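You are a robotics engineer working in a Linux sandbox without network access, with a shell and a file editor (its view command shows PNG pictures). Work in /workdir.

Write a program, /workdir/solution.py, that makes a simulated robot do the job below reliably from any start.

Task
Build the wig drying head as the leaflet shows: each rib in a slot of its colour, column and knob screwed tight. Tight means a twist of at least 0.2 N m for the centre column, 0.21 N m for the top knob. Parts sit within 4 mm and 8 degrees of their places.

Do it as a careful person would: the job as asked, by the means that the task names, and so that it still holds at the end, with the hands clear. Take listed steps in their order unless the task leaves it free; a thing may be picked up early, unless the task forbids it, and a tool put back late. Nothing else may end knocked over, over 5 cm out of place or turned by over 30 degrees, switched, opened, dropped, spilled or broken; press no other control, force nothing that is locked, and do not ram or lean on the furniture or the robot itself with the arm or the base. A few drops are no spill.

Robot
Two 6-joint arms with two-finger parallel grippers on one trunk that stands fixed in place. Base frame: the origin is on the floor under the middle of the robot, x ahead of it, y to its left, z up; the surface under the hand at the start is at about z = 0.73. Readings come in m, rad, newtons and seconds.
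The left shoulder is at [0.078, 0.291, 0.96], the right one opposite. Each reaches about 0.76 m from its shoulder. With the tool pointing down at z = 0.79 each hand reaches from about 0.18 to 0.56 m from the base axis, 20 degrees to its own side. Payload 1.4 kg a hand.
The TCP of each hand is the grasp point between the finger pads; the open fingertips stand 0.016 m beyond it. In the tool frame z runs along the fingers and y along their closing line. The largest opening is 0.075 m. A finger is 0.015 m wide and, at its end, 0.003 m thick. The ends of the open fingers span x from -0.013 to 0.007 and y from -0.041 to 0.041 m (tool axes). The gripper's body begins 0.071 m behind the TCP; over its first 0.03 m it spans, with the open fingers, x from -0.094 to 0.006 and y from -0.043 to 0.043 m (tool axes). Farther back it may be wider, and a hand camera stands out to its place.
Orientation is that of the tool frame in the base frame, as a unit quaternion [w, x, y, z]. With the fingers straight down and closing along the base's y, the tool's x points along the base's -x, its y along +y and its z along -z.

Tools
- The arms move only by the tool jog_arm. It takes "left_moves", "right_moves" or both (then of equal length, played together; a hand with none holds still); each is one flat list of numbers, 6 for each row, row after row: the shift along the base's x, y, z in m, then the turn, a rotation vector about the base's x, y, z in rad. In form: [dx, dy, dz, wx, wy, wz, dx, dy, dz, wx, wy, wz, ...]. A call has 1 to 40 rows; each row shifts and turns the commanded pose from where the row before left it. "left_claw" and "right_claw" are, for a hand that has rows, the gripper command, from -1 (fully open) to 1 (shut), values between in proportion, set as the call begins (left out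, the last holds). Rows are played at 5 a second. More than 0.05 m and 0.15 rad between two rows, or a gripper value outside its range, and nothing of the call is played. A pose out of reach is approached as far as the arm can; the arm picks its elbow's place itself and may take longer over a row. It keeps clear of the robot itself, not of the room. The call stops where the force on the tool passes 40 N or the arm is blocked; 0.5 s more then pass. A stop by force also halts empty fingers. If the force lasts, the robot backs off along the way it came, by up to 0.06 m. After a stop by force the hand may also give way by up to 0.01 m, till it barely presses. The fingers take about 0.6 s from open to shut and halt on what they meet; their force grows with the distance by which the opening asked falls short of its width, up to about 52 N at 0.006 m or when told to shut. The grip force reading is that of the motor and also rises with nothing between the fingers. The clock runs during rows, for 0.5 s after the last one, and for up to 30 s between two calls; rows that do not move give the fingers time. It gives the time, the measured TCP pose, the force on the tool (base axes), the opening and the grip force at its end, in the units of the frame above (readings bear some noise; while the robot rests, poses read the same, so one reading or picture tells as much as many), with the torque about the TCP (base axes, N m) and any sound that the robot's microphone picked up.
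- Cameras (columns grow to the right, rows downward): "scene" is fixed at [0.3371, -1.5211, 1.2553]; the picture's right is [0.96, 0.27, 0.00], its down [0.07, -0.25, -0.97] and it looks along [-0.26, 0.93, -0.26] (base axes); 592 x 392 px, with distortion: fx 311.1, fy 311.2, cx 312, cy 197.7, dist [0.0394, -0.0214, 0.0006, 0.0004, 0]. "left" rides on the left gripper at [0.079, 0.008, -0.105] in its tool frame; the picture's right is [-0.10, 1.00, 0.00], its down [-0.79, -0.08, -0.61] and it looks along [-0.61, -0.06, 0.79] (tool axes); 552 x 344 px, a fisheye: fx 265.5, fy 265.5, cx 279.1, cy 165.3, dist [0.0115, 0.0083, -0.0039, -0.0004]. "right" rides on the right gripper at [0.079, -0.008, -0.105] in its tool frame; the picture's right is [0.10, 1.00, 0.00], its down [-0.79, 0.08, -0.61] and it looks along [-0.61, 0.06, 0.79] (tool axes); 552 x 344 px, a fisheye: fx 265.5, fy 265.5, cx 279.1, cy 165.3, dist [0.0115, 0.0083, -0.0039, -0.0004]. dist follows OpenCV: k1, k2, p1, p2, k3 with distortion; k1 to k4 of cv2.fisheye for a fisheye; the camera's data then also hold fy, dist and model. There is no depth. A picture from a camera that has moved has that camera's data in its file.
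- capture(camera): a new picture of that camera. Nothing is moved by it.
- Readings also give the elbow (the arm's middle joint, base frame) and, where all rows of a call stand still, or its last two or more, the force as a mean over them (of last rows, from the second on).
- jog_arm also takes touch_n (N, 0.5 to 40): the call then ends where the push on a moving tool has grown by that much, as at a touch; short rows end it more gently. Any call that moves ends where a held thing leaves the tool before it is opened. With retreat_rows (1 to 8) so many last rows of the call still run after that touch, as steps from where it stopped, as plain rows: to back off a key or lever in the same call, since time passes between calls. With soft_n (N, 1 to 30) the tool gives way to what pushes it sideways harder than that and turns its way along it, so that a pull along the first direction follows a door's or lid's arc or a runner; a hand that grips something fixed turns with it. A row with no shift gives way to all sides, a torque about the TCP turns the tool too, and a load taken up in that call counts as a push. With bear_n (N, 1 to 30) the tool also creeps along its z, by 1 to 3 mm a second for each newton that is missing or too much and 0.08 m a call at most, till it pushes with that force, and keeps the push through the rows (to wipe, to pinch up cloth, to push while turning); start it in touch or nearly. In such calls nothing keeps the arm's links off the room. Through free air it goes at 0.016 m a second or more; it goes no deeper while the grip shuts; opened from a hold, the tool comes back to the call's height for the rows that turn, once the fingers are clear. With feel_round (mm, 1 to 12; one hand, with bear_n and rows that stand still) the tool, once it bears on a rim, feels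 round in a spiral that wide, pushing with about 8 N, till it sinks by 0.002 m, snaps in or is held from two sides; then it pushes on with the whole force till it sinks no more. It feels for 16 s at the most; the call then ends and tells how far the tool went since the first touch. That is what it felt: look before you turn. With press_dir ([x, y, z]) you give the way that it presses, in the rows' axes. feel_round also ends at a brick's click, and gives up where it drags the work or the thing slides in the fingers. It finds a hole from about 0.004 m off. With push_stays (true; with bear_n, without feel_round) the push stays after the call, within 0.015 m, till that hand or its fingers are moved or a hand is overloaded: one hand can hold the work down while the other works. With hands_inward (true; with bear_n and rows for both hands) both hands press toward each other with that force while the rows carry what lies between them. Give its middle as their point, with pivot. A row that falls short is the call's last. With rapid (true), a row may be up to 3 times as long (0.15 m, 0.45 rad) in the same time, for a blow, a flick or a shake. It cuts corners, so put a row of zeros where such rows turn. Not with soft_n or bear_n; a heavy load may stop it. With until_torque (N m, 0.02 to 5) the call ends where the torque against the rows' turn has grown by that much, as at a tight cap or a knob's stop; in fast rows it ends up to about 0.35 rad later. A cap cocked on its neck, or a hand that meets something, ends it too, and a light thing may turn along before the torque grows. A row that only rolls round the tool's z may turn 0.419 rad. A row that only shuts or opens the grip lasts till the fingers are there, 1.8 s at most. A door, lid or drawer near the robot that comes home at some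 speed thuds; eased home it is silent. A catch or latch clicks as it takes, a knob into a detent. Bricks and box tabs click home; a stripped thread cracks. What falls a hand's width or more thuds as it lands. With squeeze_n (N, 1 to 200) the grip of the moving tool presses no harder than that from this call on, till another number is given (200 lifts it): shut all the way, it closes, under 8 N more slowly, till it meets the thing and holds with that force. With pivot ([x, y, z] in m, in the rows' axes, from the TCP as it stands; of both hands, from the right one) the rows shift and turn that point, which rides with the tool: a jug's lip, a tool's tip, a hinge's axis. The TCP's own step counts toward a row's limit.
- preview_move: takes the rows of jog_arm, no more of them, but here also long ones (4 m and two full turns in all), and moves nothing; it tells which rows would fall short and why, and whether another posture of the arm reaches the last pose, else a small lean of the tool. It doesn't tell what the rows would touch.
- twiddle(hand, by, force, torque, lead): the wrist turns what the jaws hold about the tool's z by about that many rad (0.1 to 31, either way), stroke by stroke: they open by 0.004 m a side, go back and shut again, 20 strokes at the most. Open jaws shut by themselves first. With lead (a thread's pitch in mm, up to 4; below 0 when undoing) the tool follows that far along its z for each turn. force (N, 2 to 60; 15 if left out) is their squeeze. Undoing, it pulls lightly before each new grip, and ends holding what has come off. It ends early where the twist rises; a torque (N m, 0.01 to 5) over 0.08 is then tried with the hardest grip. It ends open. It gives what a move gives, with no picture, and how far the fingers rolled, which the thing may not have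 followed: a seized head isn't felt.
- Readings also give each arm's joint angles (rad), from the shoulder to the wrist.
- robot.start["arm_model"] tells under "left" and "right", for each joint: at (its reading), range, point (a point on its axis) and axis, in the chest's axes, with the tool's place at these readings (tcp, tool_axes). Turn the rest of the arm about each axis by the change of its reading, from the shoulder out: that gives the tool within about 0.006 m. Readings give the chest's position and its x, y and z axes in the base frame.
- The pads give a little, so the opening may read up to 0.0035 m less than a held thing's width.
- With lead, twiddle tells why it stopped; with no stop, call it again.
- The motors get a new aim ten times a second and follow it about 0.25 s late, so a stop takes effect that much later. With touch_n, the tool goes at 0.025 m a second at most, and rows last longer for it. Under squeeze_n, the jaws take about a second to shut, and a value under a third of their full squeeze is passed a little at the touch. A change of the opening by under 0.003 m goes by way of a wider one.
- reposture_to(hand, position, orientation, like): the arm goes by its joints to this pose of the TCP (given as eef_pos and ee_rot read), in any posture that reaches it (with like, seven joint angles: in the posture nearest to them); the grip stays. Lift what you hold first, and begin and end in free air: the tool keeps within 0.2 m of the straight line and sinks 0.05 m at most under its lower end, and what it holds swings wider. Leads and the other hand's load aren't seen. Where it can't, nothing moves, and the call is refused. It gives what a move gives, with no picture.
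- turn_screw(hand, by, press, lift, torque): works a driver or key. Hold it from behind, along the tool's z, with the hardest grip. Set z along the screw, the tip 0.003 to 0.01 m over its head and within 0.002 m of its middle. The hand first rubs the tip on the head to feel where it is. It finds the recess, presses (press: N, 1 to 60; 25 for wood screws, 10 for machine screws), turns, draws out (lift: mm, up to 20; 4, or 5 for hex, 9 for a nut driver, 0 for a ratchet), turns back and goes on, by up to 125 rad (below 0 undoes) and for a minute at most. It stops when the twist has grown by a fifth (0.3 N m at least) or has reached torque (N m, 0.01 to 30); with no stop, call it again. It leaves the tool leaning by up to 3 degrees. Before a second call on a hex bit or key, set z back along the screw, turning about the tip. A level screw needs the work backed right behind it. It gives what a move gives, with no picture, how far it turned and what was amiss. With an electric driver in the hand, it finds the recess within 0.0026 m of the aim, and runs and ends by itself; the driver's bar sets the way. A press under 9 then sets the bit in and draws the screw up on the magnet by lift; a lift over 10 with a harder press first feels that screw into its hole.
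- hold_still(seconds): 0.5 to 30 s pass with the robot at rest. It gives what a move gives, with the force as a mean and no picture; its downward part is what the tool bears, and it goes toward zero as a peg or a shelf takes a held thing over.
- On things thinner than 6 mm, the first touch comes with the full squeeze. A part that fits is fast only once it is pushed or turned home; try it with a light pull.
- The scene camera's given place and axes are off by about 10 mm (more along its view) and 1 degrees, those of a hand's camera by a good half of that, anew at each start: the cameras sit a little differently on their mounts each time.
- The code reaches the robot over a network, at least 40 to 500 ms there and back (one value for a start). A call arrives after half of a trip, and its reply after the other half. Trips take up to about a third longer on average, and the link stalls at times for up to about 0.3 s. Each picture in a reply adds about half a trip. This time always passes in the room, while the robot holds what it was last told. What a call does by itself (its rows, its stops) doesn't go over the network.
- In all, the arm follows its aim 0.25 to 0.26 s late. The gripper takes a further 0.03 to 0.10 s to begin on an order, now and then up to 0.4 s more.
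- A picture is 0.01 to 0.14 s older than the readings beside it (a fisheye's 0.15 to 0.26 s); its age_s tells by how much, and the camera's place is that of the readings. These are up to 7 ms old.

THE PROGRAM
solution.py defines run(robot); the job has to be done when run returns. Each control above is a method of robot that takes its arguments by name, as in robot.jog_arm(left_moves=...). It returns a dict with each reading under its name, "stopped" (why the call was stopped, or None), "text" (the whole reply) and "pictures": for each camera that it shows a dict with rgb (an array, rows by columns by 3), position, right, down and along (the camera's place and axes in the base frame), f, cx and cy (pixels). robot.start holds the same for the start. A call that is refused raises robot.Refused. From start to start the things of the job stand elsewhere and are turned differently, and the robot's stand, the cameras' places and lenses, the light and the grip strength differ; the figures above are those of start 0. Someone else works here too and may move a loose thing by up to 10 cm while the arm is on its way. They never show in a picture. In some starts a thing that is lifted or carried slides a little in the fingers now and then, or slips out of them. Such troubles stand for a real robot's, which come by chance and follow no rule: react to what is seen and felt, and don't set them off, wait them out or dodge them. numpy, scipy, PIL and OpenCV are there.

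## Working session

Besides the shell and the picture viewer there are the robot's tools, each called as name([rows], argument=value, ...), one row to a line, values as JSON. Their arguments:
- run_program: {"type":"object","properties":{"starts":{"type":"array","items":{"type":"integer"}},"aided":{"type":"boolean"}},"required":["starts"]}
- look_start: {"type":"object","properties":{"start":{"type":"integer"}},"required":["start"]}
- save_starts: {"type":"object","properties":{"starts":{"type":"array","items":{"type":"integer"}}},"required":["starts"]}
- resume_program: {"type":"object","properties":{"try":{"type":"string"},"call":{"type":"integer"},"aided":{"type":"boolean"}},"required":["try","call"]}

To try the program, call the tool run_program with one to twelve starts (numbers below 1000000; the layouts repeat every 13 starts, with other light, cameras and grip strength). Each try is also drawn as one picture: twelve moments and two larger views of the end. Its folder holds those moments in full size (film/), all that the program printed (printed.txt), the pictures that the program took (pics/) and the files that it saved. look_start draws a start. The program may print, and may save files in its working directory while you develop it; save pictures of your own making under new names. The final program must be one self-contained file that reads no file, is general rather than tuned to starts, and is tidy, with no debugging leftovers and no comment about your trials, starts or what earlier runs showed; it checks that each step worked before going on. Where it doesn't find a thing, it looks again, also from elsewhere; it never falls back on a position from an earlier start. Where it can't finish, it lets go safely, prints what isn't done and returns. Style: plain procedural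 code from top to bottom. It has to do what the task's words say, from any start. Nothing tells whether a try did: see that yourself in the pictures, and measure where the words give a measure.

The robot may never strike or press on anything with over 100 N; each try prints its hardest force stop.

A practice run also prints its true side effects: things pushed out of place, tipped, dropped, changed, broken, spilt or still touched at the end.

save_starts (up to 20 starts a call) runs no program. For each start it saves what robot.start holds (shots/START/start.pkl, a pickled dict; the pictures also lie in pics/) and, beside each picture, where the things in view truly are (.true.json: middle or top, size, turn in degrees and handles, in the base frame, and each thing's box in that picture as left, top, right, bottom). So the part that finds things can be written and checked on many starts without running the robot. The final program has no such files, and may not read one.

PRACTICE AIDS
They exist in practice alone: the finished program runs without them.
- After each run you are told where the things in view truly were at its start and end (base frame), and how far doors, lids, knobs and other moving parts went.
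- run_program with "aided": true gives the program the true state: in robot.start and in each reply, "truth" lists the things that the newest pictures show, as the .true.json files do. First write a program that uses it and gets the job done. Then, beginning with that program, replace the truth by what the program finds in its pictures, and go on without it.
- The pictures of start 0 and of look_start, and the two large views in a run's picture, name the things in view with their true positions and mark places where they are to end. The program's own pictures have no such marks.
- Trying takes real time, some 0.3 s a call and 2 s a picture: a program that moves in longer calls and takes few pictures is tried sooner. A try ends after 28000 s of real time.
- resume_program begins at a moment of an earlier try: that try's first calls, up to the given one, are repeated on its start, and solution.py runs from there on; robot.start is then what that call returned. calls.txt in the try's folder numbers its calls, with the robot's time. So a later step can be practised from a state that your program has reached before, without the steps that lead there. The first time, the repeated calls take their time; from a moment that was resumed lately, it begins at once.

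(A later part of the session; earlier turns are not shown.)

```bash
cd /workdir && wc -l src/*.py exp/*.py && cat src/a_base.py
```

```text
  381 src/a_base.py
  335 src/b_vision.py
  189 src/c_find.py
  293 src/d_motion.py
   81 src/e_search.py
  382 src/f_handle.py
   27 src/g_run.py
    1 exp/cfg.py
   28 exp/e1.py
   13 exp/state.py
   73 exp/tail.py
 1803 total
"""Builds the wig drying head: dish, sleeve, hub, column, eight ribs, crown and knob.

Every hand-camera picture is matched against outline models of the parts and the fingers. One
Kalman filter keeps the poses of the parts, the way they sit in the fingers and the errors of
the arms and camera mounts. Moves are planned in joint space around all that the filter knows.
"""
from contextlib import contextmanager
from functools import lru_cache

import cv2
import numpy as np
from numpy.linalg import inv, norm
from scipy.spatial import ConvexHull, cKDTree
from scipy.spatial.transform import Rotation

MM = 1e-3
HANDS = ("left", "right")
OTHER = {"left": "right", "right": "left"}
UP = np.array([0., 0., 1.])
TABLE = 0.73
OPEN = 0.075

S = {}  # the state of the run; wake() fills it


# ---------------------------------------------------------------- poses

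def unit(v):
    return v / (norm(v, axis=-1, keepdims=True) + 1e-12)


def rot(v):
    return cv2.Rodrigues(np.array(v, float))[0]


def cross(a, b):
    return a[..., [1, 2, 0]] * b[..., [2, 0, 1]] - a[..., [2, 0, 1]] * b[..., [1, 2, 0]]


def frame(p=(0, 0, 0), R=np.eye(3)):
    T = np.eye(4)
    T[:3, :3], T[:3, 3] = R, p
    return T


def level(x=0, y=0, z=0, yaw=0):
    """A level frame, turned by yaw degrees."""
    return frame([x, y, z], rot(UP * np.radians(yaw)))


def yaw_of(T):
    return np.degrees(np.arctan2(T[1, 0], T[0, 0]))


def pointing(p, heading, pitch):
    """A tool pose: fingers down, then pitched up by so many degrees toward the heading."""
    return level(*p, heading) @ frame(R=rot([0, -np.radians(pitch), 0]) @ np.diag([-1., 1, -1]))


def put(T, P):
    """Points P under one pose or under a stack of poses."""
    if T.ndim == 2:
        return np.asarray(P) @ T[:3, :3].T + T[:3, 3]
    return np.asarray(P) @ T[:, :3, :3].transpose(0, 2, 1) + T[:, None, :3, 3]


def shifted(T, step):
    T = T.copy()
    T[..., :3, 3] += step
    return T


def turned(T, turn, about):
    R = rot(turn)
    return frame(about - R @ about, R) @ T


def gap(A, B):
    """Shift and rotation vector, in base axes, that lead from pose A to pose B."""
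    R = B[..., :3, :3] @ np.swapaxes(A[..., :3, :3], -1, -2)
    return np.concatenate([B[..., :3, 3] - A[..., :3, 3], Rotation.from_matrix(R).as_rotvec()], -1)


def nearest_rotation(M):
    u, _, v = np.linalg.svd(M)
    return u @ v


# ---------------------------------------------------------------- shapes (sizes in mm)
# A shape is a list of pieces. A piece may have edges to be matched in pictures (point, direction,
# normals and widths of the two faces that meet there) and a solid that hides things and is avoided.

def line(a, b, n1, n2, w1=.01, w2=.01):
    a, b = np.array(a, float), np.array(b, float)
    n = max(1, round(norm(b - a) / .003))
    return np.c_[a + (b - a) * ((np.arange(n) + .5) / n)[:, None],
                 np.tile(np.r_[unit(b - a), n1, n2, w1, w2], (n, 1))]


def marks(colour, lines):
    """Lines that always show: (from, to, direction that leads away from the colour)."""
    edges = [line(np.multiply(a, MM), np.multiply(b, MM), n, n) for a, b, n in lines]
    return dict(colour=colour, edges=np.vstack(edges), walls=[])


def hull(points):
    P = np.array(points) * MM
    middle = (P.min(0) + P.max(0)) / 2
    return dict(planes=np.unique(ConvexHull(P).equations.round(6), axis=0), corners=P, middle=middle,
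                radius=norm(P - middle, axis=1).max() * 1.03)


def solid(colour, profile, half=None, mute=()):
    """A counter-clockwise (x, z) profile, spun round z or, with half, drawn out along y.

    Corners (spun) or sides (drawn out) listed in mute are not looked for in pictures."""
    o = np.array(profile, float)
    low = o.min(0) - 40
    grid = np.ones((np.ptp(o, axis=0) * 4 + 321).astype(int)[::-1], np.uint8)
    cv2.fillPoly(grid, [np.round((o - low) * 4).astype(np.int32)], 0)
    if half is None:
        ring = np.arange(16) * np.pi / 8
        piece = hull([(x * np.cos(a), x * np.sin(a), z) for x, z in o for a in ring])
        piece["planes"][:, 3] -= .02 * o[:, 0].max() * MM
    else:
        piece = hull([(x, y, z) for x, z in o for y in (-half, half)])
    o = o * MM
    side = np.roll(o, -1, 0) - o
    length, out = norm(side, axis=1), unit(side)[:, ::-1] * [1, -1]
    edges, walls = [np.zeros((0, 14))], []
    for i in set(range(len(o))) - set(mute):
        corner = out[i - 1, 0] * out[i, 1] - out[i - 1, 1] * out[i, 0]
        if half is None:
            n = int(np.clip(o[i, 0] * 2500, 16, 110))
            c, s = np.cos(np.arange(n) * 2 * np.pi / n), np.sin(np.arange(n) * 2 * np.pi / n)
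            p, n1, n2 = (np.c_[v[0] * c, v[0] * s, np.full(n, v[1])] for v in (o[i], out[i - 1], out[i]))
            if o[i, 0] > 0 and corner > .05:
                edges.append(np.c_[p, -s, c, 0 * c, n1, n2, np.tile(length[[i - 1, i]], (n, 1))])
            if out[i, 0] > .95:
                walls.append((o[i], o[i] + side[i]))
        else:
            p, step, n1, n2 = (np.array([v[0], 0, v[1]]) for v in (o[i], side[i], out[i - 1], out[i]))
            y = np.array([0, half * MM, 0])
            edges += [line(p + s * y, p + step + s * y, n2, [0, s, 0], 2 * half * MM) for s in (-1, 1)]
            if corner > .7:
                edges.append(line(p - y, p + y, n1, n2, length[i - 1], length[i]))
    piece.update(colour=colour, edges=np.vstack(edges), walls=walls, half=half, low=low * MM,
                 grid=cv2.distanceTransform(grid, cv2.DIST_L2, 5) * MM / 4)
    return piece


def distance(piece, P):
    """How far points, given in the piece's own axes, lie outside its solid."""
    across = np.hypot(P[..., 0], P[..., 1]) if piece["half"] is None else P[..., 0]
    at = (np.stack([across, P[..., 2]], -1) - piece["low"]) * 4 / MM
    cell = np.clip(at, 0, np.array(piece["grid"].shape[::-1]) - 1)
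    i = (cell + .5).astype(int)
    d = piece["grid"][i[..., 1], i[..., 0]] + norm(at - cell, axis=-1) * MM / 4
    if piece["half"] is None:
        return d
    return np.hypot(d, np.maximum(np.abs(P[..., 1]) - piece["half"] * MM, 0))


def stud(base, top):
    return solid("any", [(0, base), (4, base), (4, top - 1.2), (3, top), (0, top)], mute=(1, 3))


SLOT_COLOURS = ["yellow", "purple", "pink", "purple"] * 2  # every 45 degrees from the hub's x
BULGE = {"yellow": -10, "purple": 0, "pink": 10}
RIB_PROFILE = np.array([  # x, z and the share of the bulge that adds to x
    (-13, 0, 0), (13, 0, 0), (13, 12, 0), (18, 12, 0), (18, 20, .1), (24, 29, .55), (30, 43, .85),
    (33, 59, 1), (32, 73, 1), (27, 88, .95), (18, 101, .85), (5, 111, .7), (-10, 117.5, .4),
    (-23, 121, 0), (-24, 129, 0), (-33, 129, 0), (-33, 113, 0), (-29, 107, 0), (-11, 101, .35),
    (2, 93, .65), (12, 81, .9), (17, 65, 1), (16, 50, .9), (11, 36, .7), (0, 26, .4),
    (-8, 21, 0), (-19, 17, 0), (-19, 12, 0), (-13, 12, 0)])
RIB_SPANS = [(6, 22), (8, 21), (9, 20), (11, 19), (12, 18), (13, 17)]  # pairs of corners across the band
SLOT_RADIUS = .0495


def make_shapes():
    hub = [solid("white", [(0, 0), (71, 0), (71, 12), (17.8, 12), (17.8, 25.7), (0, 25.7)], mute=(1,))]
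    for k, colour in enumerate(SLOT_COLOURS):
        R = level(yaw=45 * k)[:3, :3]
        strips = [l for s in (-1, 1) for l in (((38, 9 * s, 12), (62, 9 * s, 12), (0, s, 0)),
                                               ((38, 4 * s, 12), (38, 9 * s, 12), (-1, 0, 0)),
                                               ((62, 4 * s, 12), (62, 9 * s, 12), (1, 0, 0)))]
        hub.append(marks(colour, [[R @ v for v in l] for l in strips]))
    shapes = {
        "foot": [solid("black", [(0, 0), (71.9, 0), (71.9, 9.7), (50, 15.8), (0, 15.8)], mute=(3,)),
                 solid("any", [(0, 16), (8.3, 16), (8.3, 98.3), (0, 98.3)], mute=range(4)), stud(98, 112)],
        "post": [solid("any", [(-4.5, 16), (4.5, 16), (4.5, 98.3), (-4.5, 98.3)], 7, mute=(0,))],
        "dish": [solid("teal", [(8.8, 0), (70, 0), (79.7, 16), (77.5, 16), (68, 3), (16.5, 3), (16.5, 17.7),
                                (8.8, 17.7)], mute=(0, 3, 5))],
        "sleeve": [solid("white", [(8.8, 0), (16, 0), (16, 40), (8.8, 40)], mute=(0,))],
        "hub": hub,
        "column": [solid("black", [(0, 0), (12.35, 0), (12.35, 103.8), (0, 103.8)]), stud(104, 122)],
        "crown": [solid("white", [(4.4, 7), (31, 7), (31, 0), (33.8, 0), (33.8, 7.6), (29, 12.8), (4.4, 12.8)],
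                        mute=(0, 2))],
        "knob": [solid("teal", [(0, 0), (15, 0), (15, 18), (0, 18)])],
        "holder": [solid("wood", [(-45, 0), (45, 0), (45, 17.7), (-45, 17.7)], 89.8)]}
    for colour, bulge in BULGE.items():
        profile = RIB_PROFILE[:, :2] + np.outer(RIB_PROFILE[:, 2], [bulge, 0])
        shapes[colour] = [solid(colour, profile, 2.5)]
    return shapes


@lru_cache(None)
def gripper_shape(opening):
    """Finger edges as the hand's own camera sees them, then the solids of the gripper."""
    lines = []
    solids = [hull([(x, y, z) for x in (-94, 10) for y in (-48, 48) for z in (-160, -72)])]
    for s, outer in ((1, [(6.9, 24.2, -46.1), (8.7, 6.2, -9.2), (9.6, 1.6, 13.3)]),
                     (-1, [(9.8, 19.3, -45), (8.9, 6.6, -12.4), (8.7, 1.9, 15.2)])):
        def side(points):
            return np.array(points, float) * [1, s, 1] + [0, s * opening / MM / 2, 0]
        o, i = side(outer + [(7, 0, 16)]), side([(-3.6, 0, 16), (-19, 0, -2.7), (-38, 0, -33)])
        lines += [(o[0], o[1], [0, s, 0]), (o[1], o[2], [0, s, 0]), (o[2], o[3], [0, 0, 1])]
        if opening > .04:
            lines += [(i[0], i[1], [0, -s, 0]), (i[1], i[2], [0, -s, 0])]
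        waist = [(9.5, 0, -12), (9.5, 8, -12), (-26, 0, -12), (-20, 8, -12)]
        solids += [hull(side(waist + [(x, y, 16.5) for x in (-4.5, 9.5) for y in (0, 2.5)])),
                   hull(side(waist + [(9, 0, -72), (9, 27, -45), (9, 28, -72), (-64, 0, -72), (-45, 20, -45),
                                      (-64, 20, -72)])),
                   hull(side([(x, y, z) for x in (-64, 9) for y in (-25 if s > 0 else 0, 28) for z in (-85, -65)]))]
    return [marks("black", lines)], solids


# ---------------------------------------------------------------- arms

JOINTS = [0, 1, 3, 4, 5, 6]  # the readings that belong to real joints
SLACK = np.array([5, 13, 12, 9, 7, 7]) * 1e-3  # rad by which friction holds a joint back
SPRING = np.array([80, 80, 80, 20, 10, 10])  # N m a rad


def chain(hand, Q):
    """For rows of joint angles: the tool poses, and the place and direction of each joint's axis."""
    arm = S["arm"][hand]
    T = np.tile(arm["chest"], (len(Q), 1, 1))
    points, axes = [], []
    for k, (axis, point) in enumerate(zip(arm["axes"], arm["points"])):
        points.append(T[:, :3, :3] @ point + T[:, :3, 3])
        axes.append(T[:, :3, :3] @ axis)
        angle = (Q[:, k] - arm["zero"][k])[:, None, None]
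        T = T @ (np.eye(4) + np.sin(angle) * arm["screws"][k] + (1 - np.cos(angle)) * arm["squares"][k])
    return T @ arm["flange"], np.stack(points, 1), np.stack(axes, 1)


def jacobian(T, points, axes):
    return np.concatenate([cross(axes, T[:, None, :3, 3] - points), axes], 2).transpose(0, 2, 1)


def tool_poses(hand, Q):
    """Where the tool truly is when the joints read Q."""
    return chain(hand, np.atleast_2d(Q) + S["arm"][hand]["bias"])[0] @ S["tool"][hand]["place"]


def joints_for(hand, poses):
    """Readings that bring the tool to true poses, and the room (rad) left to the joints' ends."""
    arm = S["arm"][hand]
    goal = np.reshape(poses, (-1, 4, 4)) @ inv(S["tool"][hand]["place"])
    wrist = put(goal, [[-.043, 0, -.18]])[:, 0] - arm["base"]
    bearing = np.arctan2(wrist[:, 1], wrist[:, 0])
    back = goal[:, :3, 0] - goal[:, :3, 2]
    roll = np.arctan2(-back[:, 1], -back[:, 0]) - bearing
    Q = np.tile([0, .4, 1.8, .6, 1.57, 0], (len(goal), 1))
    Q[:, 0], Q[:, 5] = -bearing, np.clip((roll + np.pi) % (2 * np.pi) - np.pi, -2, 2)
    weight = np.array([1, 1, 1, .25, .25, .25])
    error = np.ones(len(goal))
    for _ in range(30):
        busy = error > 2e-5
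        if not busy.any():
            break
        T, points, axes = chain(hand, Q[busy])
        miss = gap(T, goal[busy]) * weight
        J = jacobian(T, points, axes) * weight[:, None]
        step = (J.transpose(0, 2, 1) @ np.linalg.solve(J @ J.transpose(0, 2, 1) + 5e-5 * np.eye(6), miss[..., None]))[..., 0]
        step /= np.maximum(1, np.abs(step).max(1, keepdims=True) / .4)
        Q[busy] = np.clip(Q[busy] + step, arm["low"] - .1, arm["high"] + .1)
        error[busy] = norm(miss, axis=1)
    Q -= arm["bias"]
    room = np.minimum(Q - arm["low"], arm["high"] - Q)
    room[:, 2] = np.minimum(room[:, 2], Q[:, 2] - .5)  # an arm near full stretch has no room either
    return Q, np.where(error < 2e-4, room.min(1), -1)


# ---------------------------------------------------------------- the filter
# A node has a place in its parent's axes and six numbers of the filter's state: a shift and a turn
# in its own axes. The root of each hand is its arm, whose six numbers are errors of the readings.

def doubt(node, shift, turn, add=False):
    """Sets, or adds to, how unsure a node's place is (mm and degrees, in its own axes)."""
    at = node["at"]
    if not add:
        S["P"][at, :] = S["P"][:, at] = 0
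    S["P"][at, at] += np.diag(np.r_[np.ones(3) * shift * MM, np.radians(np.ones(3) * turn)] ** 2)


def new_node(parent, place, shift=0, turn=0, **more):
    n = len(S["P"])
    S["P"], S["x"] = np.pad(S["P"], (0, 6)), np.zeros(n + 6)
    node = dict(parent=parent, place=place, at=slice(n, n + 6), **more)
    S["nodes"].append(node)
    doubt(node, shift, turn)
    return node


def attach(node, parent, place, shift, turn, play=None):
    """Gives a node a new parent; play is how far it may be found to have moved there later."""
    node.update(parent=parent, place=place, play=play or ([5, 5, 0], [0, 0, 3]))
    doubt(node, shift, turn)


def arm_state(arm):
    q = arm["q"] + arm["bias"] + S["x"][arm["at"]]
    if not np.array_equal(q, arm.get("solved")):
        T, points, axes = (v[0] for v in chain(arm["hand"], q[None]))
        arm.update(solved=q, state=(T, np.c_[cross(points, axes), axes].T))
    return arm["state"]


def pose(node):
    if "bias" in node:
        return arm_state(node)[0]
    x = S["x"][node["at"]]
    T = node["place"] @ frame(x[:3], rot(x[3:])) if x.any() else node["place"]
    return pose(node["parent"]) @ T if node["parent"] else T


def twist_of(node):
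    """How the filter's state moves a node: the velocity at the origin, then the rate of turn."""
    twist = twist_of(node["parent"]) if node["parent"] else np.zeros((6, len(S["x"])))
    own = twist[:, node["at"]]
    if "bias" in node:
        own[:] = arm_state(node)[1]
    else:
        T = pose(node)
        own[:3, :3] = own[3:, 3:] = T[:3, :3]
        own[:3, 3:] = cross(T[:3, 3], T[:3, :3].T).T
    return twist


def rides_on(node, carrier):
    return node is carrier or (node["parent"] is not None and rides_on(node["parent"], carrier))


def told_pose(reply, hand):
    w, x, y, z = reply[hand + "_ee_rot"]
    return frame(reply[hand + "_eef_pos"], Rotation.from_quat([x, y, z, w]).as_matrix())


def wake(robot):
    start = robot.start
    S.clear()
    S.update(robot=robot, reply=start, shapes=make_shapes(), P=np.zeros((0, 0)), nodes=[], things=[],
             arm={}, tool={}, camera={}, lens={}, table_colour={}, missing=[], held=dict.fromkeys(HANDS),
             dice=np.random.default_rng(0))
    S["table"] = new_node(None, level(z=TABLE), [0, 0, 1], 0)
    chest = frame(start["chest position"], nearest_rotation(np.array(start["chest axes"]).T))
    for hand in HANDS:
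        model = start["arm_model"][hand]
        axes, points, limits = (np.array(model[key])[JOINTS] for key in ("axis", "point", "range"))
        screws = np.zeros((6, 4, 4))
        screws[:, :3, :3] = cross(np.eye(3), unit(axes)[:, None])
        screws[:, :3, 3] = cross(points, unit(axes))
        q = np.array(start[hand + "_joint angles"])[JOINTS]
        arm = S["arm"][hand] = new_node(
            None, None, hand=hand, chest=chest, axes=unit(axes), points=points, screws=screws,
            squares=screws @ screws, zero=np.array(model["at"])[JOINTS], low=limits[:, 0], high=limits[:, 1],
            flange=frame(model["tcp"], nearest_rotation(np.array(model["tool_axes"]).T)),
            base=put(chest, points[0]), bias=np.zeros(6), q=q, aim=q, goal=q, lead=np.zeros(6), trim=np.zeros(6),
            opening=round(start[hand + "_opening"], 4))
        J = jacobian(*chain(hand, q[None]))[0, :3]
        S["P"][arm["at"], arm["at"]] = inv(np.eye(6) / .035 ** 2 + J.T @ J / .008 ** 2)
        tool = S["tool"][hand] = new_node(arm, np.eye(4), 3, [1, 1, 1.5], name="fingers")
        picture = start["pictures"][hand]
        eye = frame(picture["position"], nearest_rotation(np.array([picture[k] for k in ("right", "down", "along")]).T))
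        S["camera"][hand] = new_node(tool, inv(told_pose(start, hand)) @ eye, 5, .5)
        S["lens"][hand] = dict(hand=hand, f=np.array([picture["f"], picture["fy"]]), k=picture["dist"],
                               centre=np.array([picture["cx"], picture["cy"]]),
                               size=np.array(picture["rgb"].shape[1::-1]))
```

```bash
cd /workdir && cat src/b_vision.py
```

```text
# ---------------------------------------------------------------- pictures

# log(red / green) and log(blue / green) against the table's colour, and their spread
CHROMA = {"teal": (-.85, .2, .4), "purple": (.22, .68, .24), "pink": (.62, .53, .24), "yellow": (.1, -.7, .3),
          "wood": (.18, -.19, .12), "white": (-.05, .15, .13), "black": (-.07, .19, .2)}


def blind_view(hand):
    """A hand camera's view as the filter expects it, without a picture."""
    return dict(S["lens"][hand], eye=pose(S["camera"][hand]))


def view_of(hand, picture):
    soft = cv2.GaussianBlur((picture["rgb"].astype(np.float32) / 255) ** 2.2, (0, 0), .6)
    view = dict(blind_view(hand), light=soft)
    if hand not in S["table_colour"]:
        spots = np.array([(x, y, TABLE) for x in np.arange(.3, .62, .01) for y in np.arange(-.15, .3, .01)])
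        spots = spots[shows(view, spots, obstacles_to_sight())]
        S["table_colour"][hand] = np.median(sample(soft, project(view, spots)), 0) ** (1 / 2.2) + .01
    view["tint"] = np.log((soft ** (1 / 2.2) + .01) / S["table_colour"][hand])
    return view


def bend(view, angle):
    return np.polyval(list(view["k"][::-1]) + [1], angle * angle)


def project(view, P):
    X = (P - view["eye"][:3, 3]) @ view["eye"][:3, :3]
    r = np.hypot(X[..., 0], X[..., 1]) + 1e-12
    angle = np.arctan2(r, X[..., 2])
    return X[..., :2] * (angle * bend(view, np.minimum(angle, 1.3)) / r)[..., None] * view["f"] + view["centre"]


def rays(view, uv):
    m = (uv - view["centre"]) / view["f"]
    angle = bent = norm(m, axis=-1) + 1e-12
    for _ in range(6):
        angle = bent / bend(view, angle)
    return np.c_[m * (np.sin(angle) / bent)[:, None], np.cos(angle)] @ view["eye"][:3, :3].T



def in_picture(view, uv):
    return ((uv > 3) & (uv < view["size"] - 4)).all(-1) & (norm((uv - view["centre"]) / view["f"], axis=-1) < 1.08)


def sample(image, uv):
    n = uv.size // 2
    m = np.zeros((n // 500 + 1, 500, 2), np.float32)
    m.reshape(-1, 2)[:n] = uv.reshape(-1, 2)
    values = cv2.remap(image, m, None, cv2.INTER_LINEAR, borderMode=cv2.BORDER_REPLICATE)
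    return values.reshape((-1,) + image.shape[2:])[:n].reshape(uv.shape[:-1] + image.shape[2:])


def likeness(view, colour):
    """How much each pixel looks like the colour, from 0 to 1."""
    if colour not in view:
        tint = view["tint"]
        bright = np.exp(tint.mean(2))
        red, blue = tint[..., 0] - tint[..., 1], tint[..., 2] - tint[..., 1]
        if colour == "any":
            like = np.ones_like(bright)
        elif colour == "table":
            like = np.exp(-np.hypot(red / .12, blue / .075) ** 4) * np.clip((bright - .25) / .15, 0, 1)
        else:
            off = np.hypot(red - CHROMA[colour][0], blue - CHROMA[colour][1]) / CHROMA[colour][2]
            lit = {"black": (.75 - bright) / .25, "white": (bright - .42) / .12}.get(colour, (bright - .08) / .12)
            like = np.exp(-(off / 1.5) ** 4) * np.clip(lit, 0, 1) * (1 - likeness(view, "table"))
        view[colour] = like.astype(np.float32)
    return view[colour]


TRUNK = hull([(x, y, z) for x in (-60, 165) for y in (-430, 430) for z in (795, 850)])


def obstacles_to_sight(things=None):
    solids = [(np.eye(4), TRUNK)]
    for hand in HANDS:
        T = pose(S["tool"][hand])
        solids += [(T, p) for p in gripper_shape(S["arm"][hand]["opening"])[1]]
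    for thing in S["things"] if things is None else things:
        solids += [(pose(thing), p) for p in thing["shape"] if "planes" in p]
    return solids


def shows(view, P, solids):
    """Which points lie in the picture with nothing in front of them."""
    eye = view["eye"][:3, 3]
    seen = in_picture(view, project(view, P))
    middles = np.array([put(T, piece["middle"]) for T, piece in solids]) - eye
    radii = np.array([piece["radius"] for _, piece in solids])
    ahead = np.clip(unit(P - eye) @ middles.T, 0, norm(P - eye, axis=1)[:, None])
    close = (middles ** 2).sum(1) - 2 * ahead * (unit(P - eye) @ middles.T) + ahead ** 2 < radii ** 2
    for (T, piece), near in zip(solids, close.T):
        k = np.flatnonzero(seen & near)
        if not len(k):
            continue
        back = inv(T)
        Q, e, planes = put(back, P[k]), put(back, eye), piece["planes"]
        a, b = Q @ planes[:, :3].T + planes[:, 3], planes[:, :3] @ e + planes[:, 3]
        t = a / np.where(a == b, 1e-12, a - b)
        enter = np.maximum(np.where(b <= a, t, 0).max(1, initial=0), .002 / norm(e - Q, axis=1))
        leave = np.where(b > a, t, 1).min(1, initial=1)
        hit = enter < leave
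        if hit.any() and "grid" in piece:
            steps = int(((leave - enter) * norm(e - Q, axis=1))[hit].max() / .002) + 2
            along = np.linspace(enter[hit], leave[hit], steps, axis=1)[..., None]
            hit[hit] = (distance(piece, Q[hit, None] + along * (e - Q[hit, None])) <= 0).any(1)
        seen[k[hit]] = False
    return seen


def in_sight(view, thing):
    """The share of a thing that nothing else hides."""
    others = [t for t in S["things"] if not rides_on(t, thing)]
    return shows(view, put(pose(thing), thing["shape"][0]["edges"][::4, :3]) + UP * MM, obstacles_to_sight(others)).mean()


def outline(view, node, shape, solids):
    """The points of a shape's edges that the view should show, with their normals in the picture."""
    T = pose(node)
    eye = put(inv(T), view["eye"][:3, 3])
    rows, colours = [], []
    for piece in (p for p in shape if "edges" in p):
        edges = [piece["edges"]]
        for a, b in piece["walls"]:
            for s in (-1, 1):
                t = np.arctan2(eye[1], eye[0]) + s * np.arccos(min(1, a[0] / np.hypot(*eye[:2])))
                n = np.array([np.cos(t), np.sin(t), 0])
                edges.append(line(n * a[0] + UP * a[1], n * b[0] + UP * b[1], n, n))
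        rows += edges
        colours += [piece["colour"]] * sum(map(len, edges))
    E = np.vstack(rows)
    P, n1, n2 = E[:, :3], E[:, 6:9], E[:, 9:12]
    far = norm(eye - P, axis=1)
    facing = np.c_[(n1 * (eye - P)).sum(1), (n2 * (eye - P)).sum(1)] / far[:, None]
    face_px = np.where(facing > 0, facing * E[:, 12:] / far[:, None] * view["f"][0], 99).min(1)
    plain = (n1 == n2).all(1)
    crease = (facing > 0).all(1) & ~plain
    weight = np.select([plain, crease, (facing > 0).any(1)], [1, .5 * (face_px > 3), np.where(face_px > 2.5, 1, .4)])
    uv = project(view, put(T, P))
    along = project(view, put(T, P + E[:, 3:6] * MM)) - uv
    outside = put(T, P + unit(n1 + n2) * .6 * MM)
    normal = unit(along)[:, ::-1] * [1, -1]
    normal *= np.sign(((project(view, outside) - uv) * normal).sum(1))[:, None]
    keep = (weight > 0) & (norm(along, axis=1) * far > .25 * MM * view["f"][0])
    weight = weight * np.minimum(1, norm(along, axis=1) * 1.5)  # points that crowd together count less
    keep[keep] = shows(view, outside[keep], solids)
    return dict(node=node, P=P[keep], normal=normal[keep], weight=weight[keep], colour=np.array(colours)[keep],
                crease=crease[keep], rim=(~crease & (np.array(colours) == colours[0]))[keep])


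def own_colour(view, edge, uv):
    """The likeness of pixels uv (one row for each edge point) to the colour of that point."""
    like = np.zeros(uv.shape[:-1])
    for colour in set(edge["colour"]):
        k = edge["colour"] == colour
        like[k] = sample(likeness(view, colour), uv[k])
    return like


def filling(view, edge, shifts):
    """For shifts of an outline in the picture: how much more its colours show inside it than outside."""
    k = np.flatnonzero(edge["rim"])[::1 + edge["rim"].sum() // 120]
    uv = project(view, put(pose(edge["node"]), edge["P"][k]))
    score = np.zeros(len(shifts))
    for depth in (-3.5, -1.2, 1.2, 3.5) if len(k) else ():
        at = (uv + depth * edge["normal"][k])[:, None] + shifts
        score -= np.sign(depth) * own_colour(view, dict(colour=edge["colour"][k]), at).mean(0) / 2
    return score


def match_roughly(view, edge, reach):
    """Aims an outline's middle at the shift in the picture at which its colours fill it best."""
    steps = np.linspace(-reach, reach, 2 * int(np.clip(reach / 1.5, 1, 30)) + 1)
    shifts = np.stack(np.meshgrid(steps, steps), -1).reshape(-1, 2)
    score = filling(view, edge, shifts) * (1 - .15 * (shifts ** 2).sum(1) / reach ** 2)
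    P = np.tile(edge["P"].sum(0) / max(len(edge["P"]), 1), (2, 1))
    return dict(node=edge["node"], P=P, normal=np.eye(2), weight=np.ones(2), good=1, score=score.max(),
                hit=project(view, put(pose(edge["node"]), P)) + shifts[np.argmax(score)])


def match(view, edge, reach):
    """Aims each point of an outline at the best step in colour along its normal."""
    uv, n = project(view, put(pose(edge["node"]), edge["P"])), edge["normal"]
    steps = np.arange(-reach - 1.5, reach + 1.6, .5)
    at = uv[:, None] + steps[:, None] * n[:, None]
    light = sum(sample(view["light"], at + k * n[:, None, ::-1] * [.7, -.7]) for k in (-1, 0, 1)) / 3
    jump = norm(light[:, 4:] - light[:, :-4], axis=-1)
    peak = (jump[:, 1:-1] >= jump[:, :-2]) & (jump[:, 1:-1] > jump[:, 2:])
    a, b = light[:, 5:-1], light[:, 1:-5]
    contrast = (norm(a - b, axis=-1) / ((a + b).mean(-1) + .006)) ** 2
    inside, outside = (own_colour(view, edge, at[:, 3:-3] + side * n[:, None]) for side in (-1.8, 1.8))
    change = (inside - outside).clip(0) * ~edge["crease"][:, None]
    good = peak * contrast / (contrast + .058 - .05 * change) * (.1 + .6 * inside + .3 * change)
    i, k = np.arange(len(uv)), np.argmax(good * np.exp(-.5 * (steps[3:-3] / reach) ** 2), 1)
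    before, top, after = jump[i, k], jump[i, k + 1], jump[i, k + 2]
    fine = .25 * (before - after) / np.minimum(before - 2 * top + after, -1e-6) * peak[i, k]
    edge["hit"], edge["good"] = uv + (steps[3:-3][k] + fine)[:, None] * n, good[i, k]


def sensitivity(view, edge):
    """An outline's pixels, and how the filter's state moves them along their normals."""
    P = put(pose(edge["node"]), edge["P"])
    uv = project(view, P)
    if "slope" not in edge:
        slope = ((project(view, P[:, None] + np.eye(3) * 1e-5) - uv[:, None]) * edge["normal"][:, None]).sum(2) / 1e-5
        edge.update(slope=np.c_[slope, cross(P, slope)], twist=twist_of(edge["node"]) - twist_of(S["camera"][view["hand"]]))
    return uv, edge["slope"], edge["twist"]


def solve(view, edges, spread, robust=True):
    """One Gauss-Newton step of the filter's correction; gives the covariance after it."""
    H, g = np.zeros_like(S["P"]), np.zeros_like(S["x"])
    for edge in edges:
        uv, J, twist = sensitivity(view, edge)
        miss = edge["miss"] = ((uv - edge["hit"]) * edge["normal"]).sum(1)
        w = edge["weight"] * edge["good"] / (1 + robust * (miss / spread) ** 2) ** 2 / spread ** 2
        w /= 1 + edge["weight"].sum() / 60  # errors of the model are shared by neighbouring points
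        weighed = J.T * w
        weighed -= np.outer(weighed.sum(1), w) / (w.sum() + 1 / .15 ** 2)  # blur may swell a whole outline
        H += twist.T @ (weighed @ J) @ twist
        g += twist.T @ (weighed @ miss)
    P = np.linalg.solve(np.eye(len(g)) + S["P"] @ H, S["P"])
    S["x"] = P @ (H @ S["x"] - g)
    view["eye"] = pose(S["camera"][view["hand"]])
    return P


def fit(view, nodes, widest=90, guess=0):
    """Fits the nodes' outlines to the view. Gives them, the filter's correction and its covariance."""
    hand = view["hand"]
    S["x"] = 0 * S["x"] + guess
    view["eye"] = pose(S["camera"][hand])

    def outlines():
        solids = obstacles_to_sight()
        load = [(np.eye(4), TRUNK)] + [(pose(t), t["shape"][0]) for t in S["things"] if t is S["held"][hand]]
        found = [outline(view, n, n["shape"], solids) if "shape" in n else
                 outline(view, n, gripper_shape(S["arm"][hand]["opening"])[0], load) for n in nodes]
        return [e for e in found if e["weight"].sum() > 6]

    def unsure(edge):
        _, J, twist = sensitivity(view, edge)
        return np.sqrt(((J @ (twist @ P @ twist.T)) * J).sum(1).mean())

    edges, rough, P = outlines(), [], S["P"]
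    for edge in sorted(edges, key=lambda e: ("shape" in e["node"], -e["weight"].sum())):
        if unsure(edge) > 2.2:
            middle = match_roughly(view, edge, min(3.5 * unsure(edge), widest))
            rough += [middle] * int(middle["score"] > .2)
            P = solve(view, rough, 1.5, robust=False)
    edges = outlines() if rough else edges
    wide = [10] * int(max(map(unsure, edges), default=0) > 3)
    for reach in wide + [6, 4, 2.5, 2]:
        if reach == 2.5:
            edges = outlines()
        for edge in edges:
            match(view, edge, reach)
        for _ in range(2):
            P = solve(view, edges, max(.6, .4 * reach - .3))
    for edge in edges:
        rim = edge["weight"] * edge["rim"] + 1e-9
        edge["support"] = np.average(np.minimum(edge["good"] * 2, 1) * (np.abs(edge["miss"]) < 1.2), weights=rim)
    worth = sum(np.sum(e["weight"] * e["good"] * np.exp(-e["miss"] ** 2)) / np.sqrt(e["weight"].sum()) for e in edges)
    result = dict(edges=edges, x=S["x"], P=P, worth=worth, view=view)
    S["x"] = 0 * S["x"]
    view["eye"] = pose(S["camera"][hand])
    return result


def leak(view, edge):
    """How much of a thing's colour shows just outside its fitted outline, where there should be none."""
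    heights = edge["hit"] @ edge["normal"].T
    outermost = edge["rim"] & (np.diag(heights) > heights.max(0) - 3)
    return own_colour(view, edge, edge["hit"] + 5 * edge["normal"])[outermost].sum() / max(outermost.sum(), 1)


def foresee(hand, nodes):
    """The filter's covariance as it would be after a look at the nodes."""
    view, solids = blind_view(hand), obstacles_to_sight()
    edges = [outline(view, node, node["shape"], solids) for node in nodes]
    for edge in edges:
        edge.update(hit=project(view, put(pose(edge["node"]), edge["P"])), good=.7)
    return solve(view, [e for e in edges if e["weight"].sum() > 6], .6)


def accept(result):
    """Takes a fit over into the nodes, and notes in them how well the view bore them out."""
    for node in S["nodes"]:
        x = result["x"][node["at"]]
        if "bias" in node:
            node["bias"] = node["bias"] + x
        else:
            node["place"] = node["place"] @ frame(x[:3], rot(x[3:]))
    for edge in result["edges"]:
        edge["node"]["support"] = edge["support"]
    S["P"] = (result["P"] + result["P"].T) / 2
    result["view"]["eye"] = pose(S["camera"][result["view"]["hand"]])


def find_fingers(view):
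    """Learns from the fingers how a hand's camera sits on its mount."""
    hand = view["hand"]
    guesses = np.zeros((5, len(S["x"])))
    guesses[:, S["camera"][hand]["at"].start + 2] = np.linspace(-.012, .012, 5)
    accept(max((fit(view, [S["tool"][hand]], guess=g) for g in guesses), key=lambda result: result["worth"]))


def believe(view, wide=False):
    """Corrects the filter by a view; where things fit badly, tries again with more doubt about them."""
    hand = view["hand"]
    for thing in S["things"]:
        thing["support"] = None
    result = fit(view, [S["tool"][hand]] + S["things"])
    poor = [e["node"] for e in result["edges"] if e["support"] < .55 and e["weight"].sum() > 25 and "shape" in e["node"]]
    if poor or wide:
        sure = S["P"].copy()
        doubt(S["tool"][hand], 3, .6, add=True)
        for thing in S["things"] if wide else poor:
            doubt(thing, *thing["play"], add=True)
        again = fit(view, [S["tool"][hand]] + S["things"])
        if again["worth"] > result["worth"] + .8:
            result = again
        else:
            S["P"] = sure
    for edge in result["edges"]:
        edge["node"]["support"] = edge["support"]
    borne_out = [e["node"] for e in result["edges"] if e["support"] > .3]
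    if len(borne_out) < len(result["edges"]):
        result = fit(view, borne_out)
    accept(result)
    return result["edges"]
```

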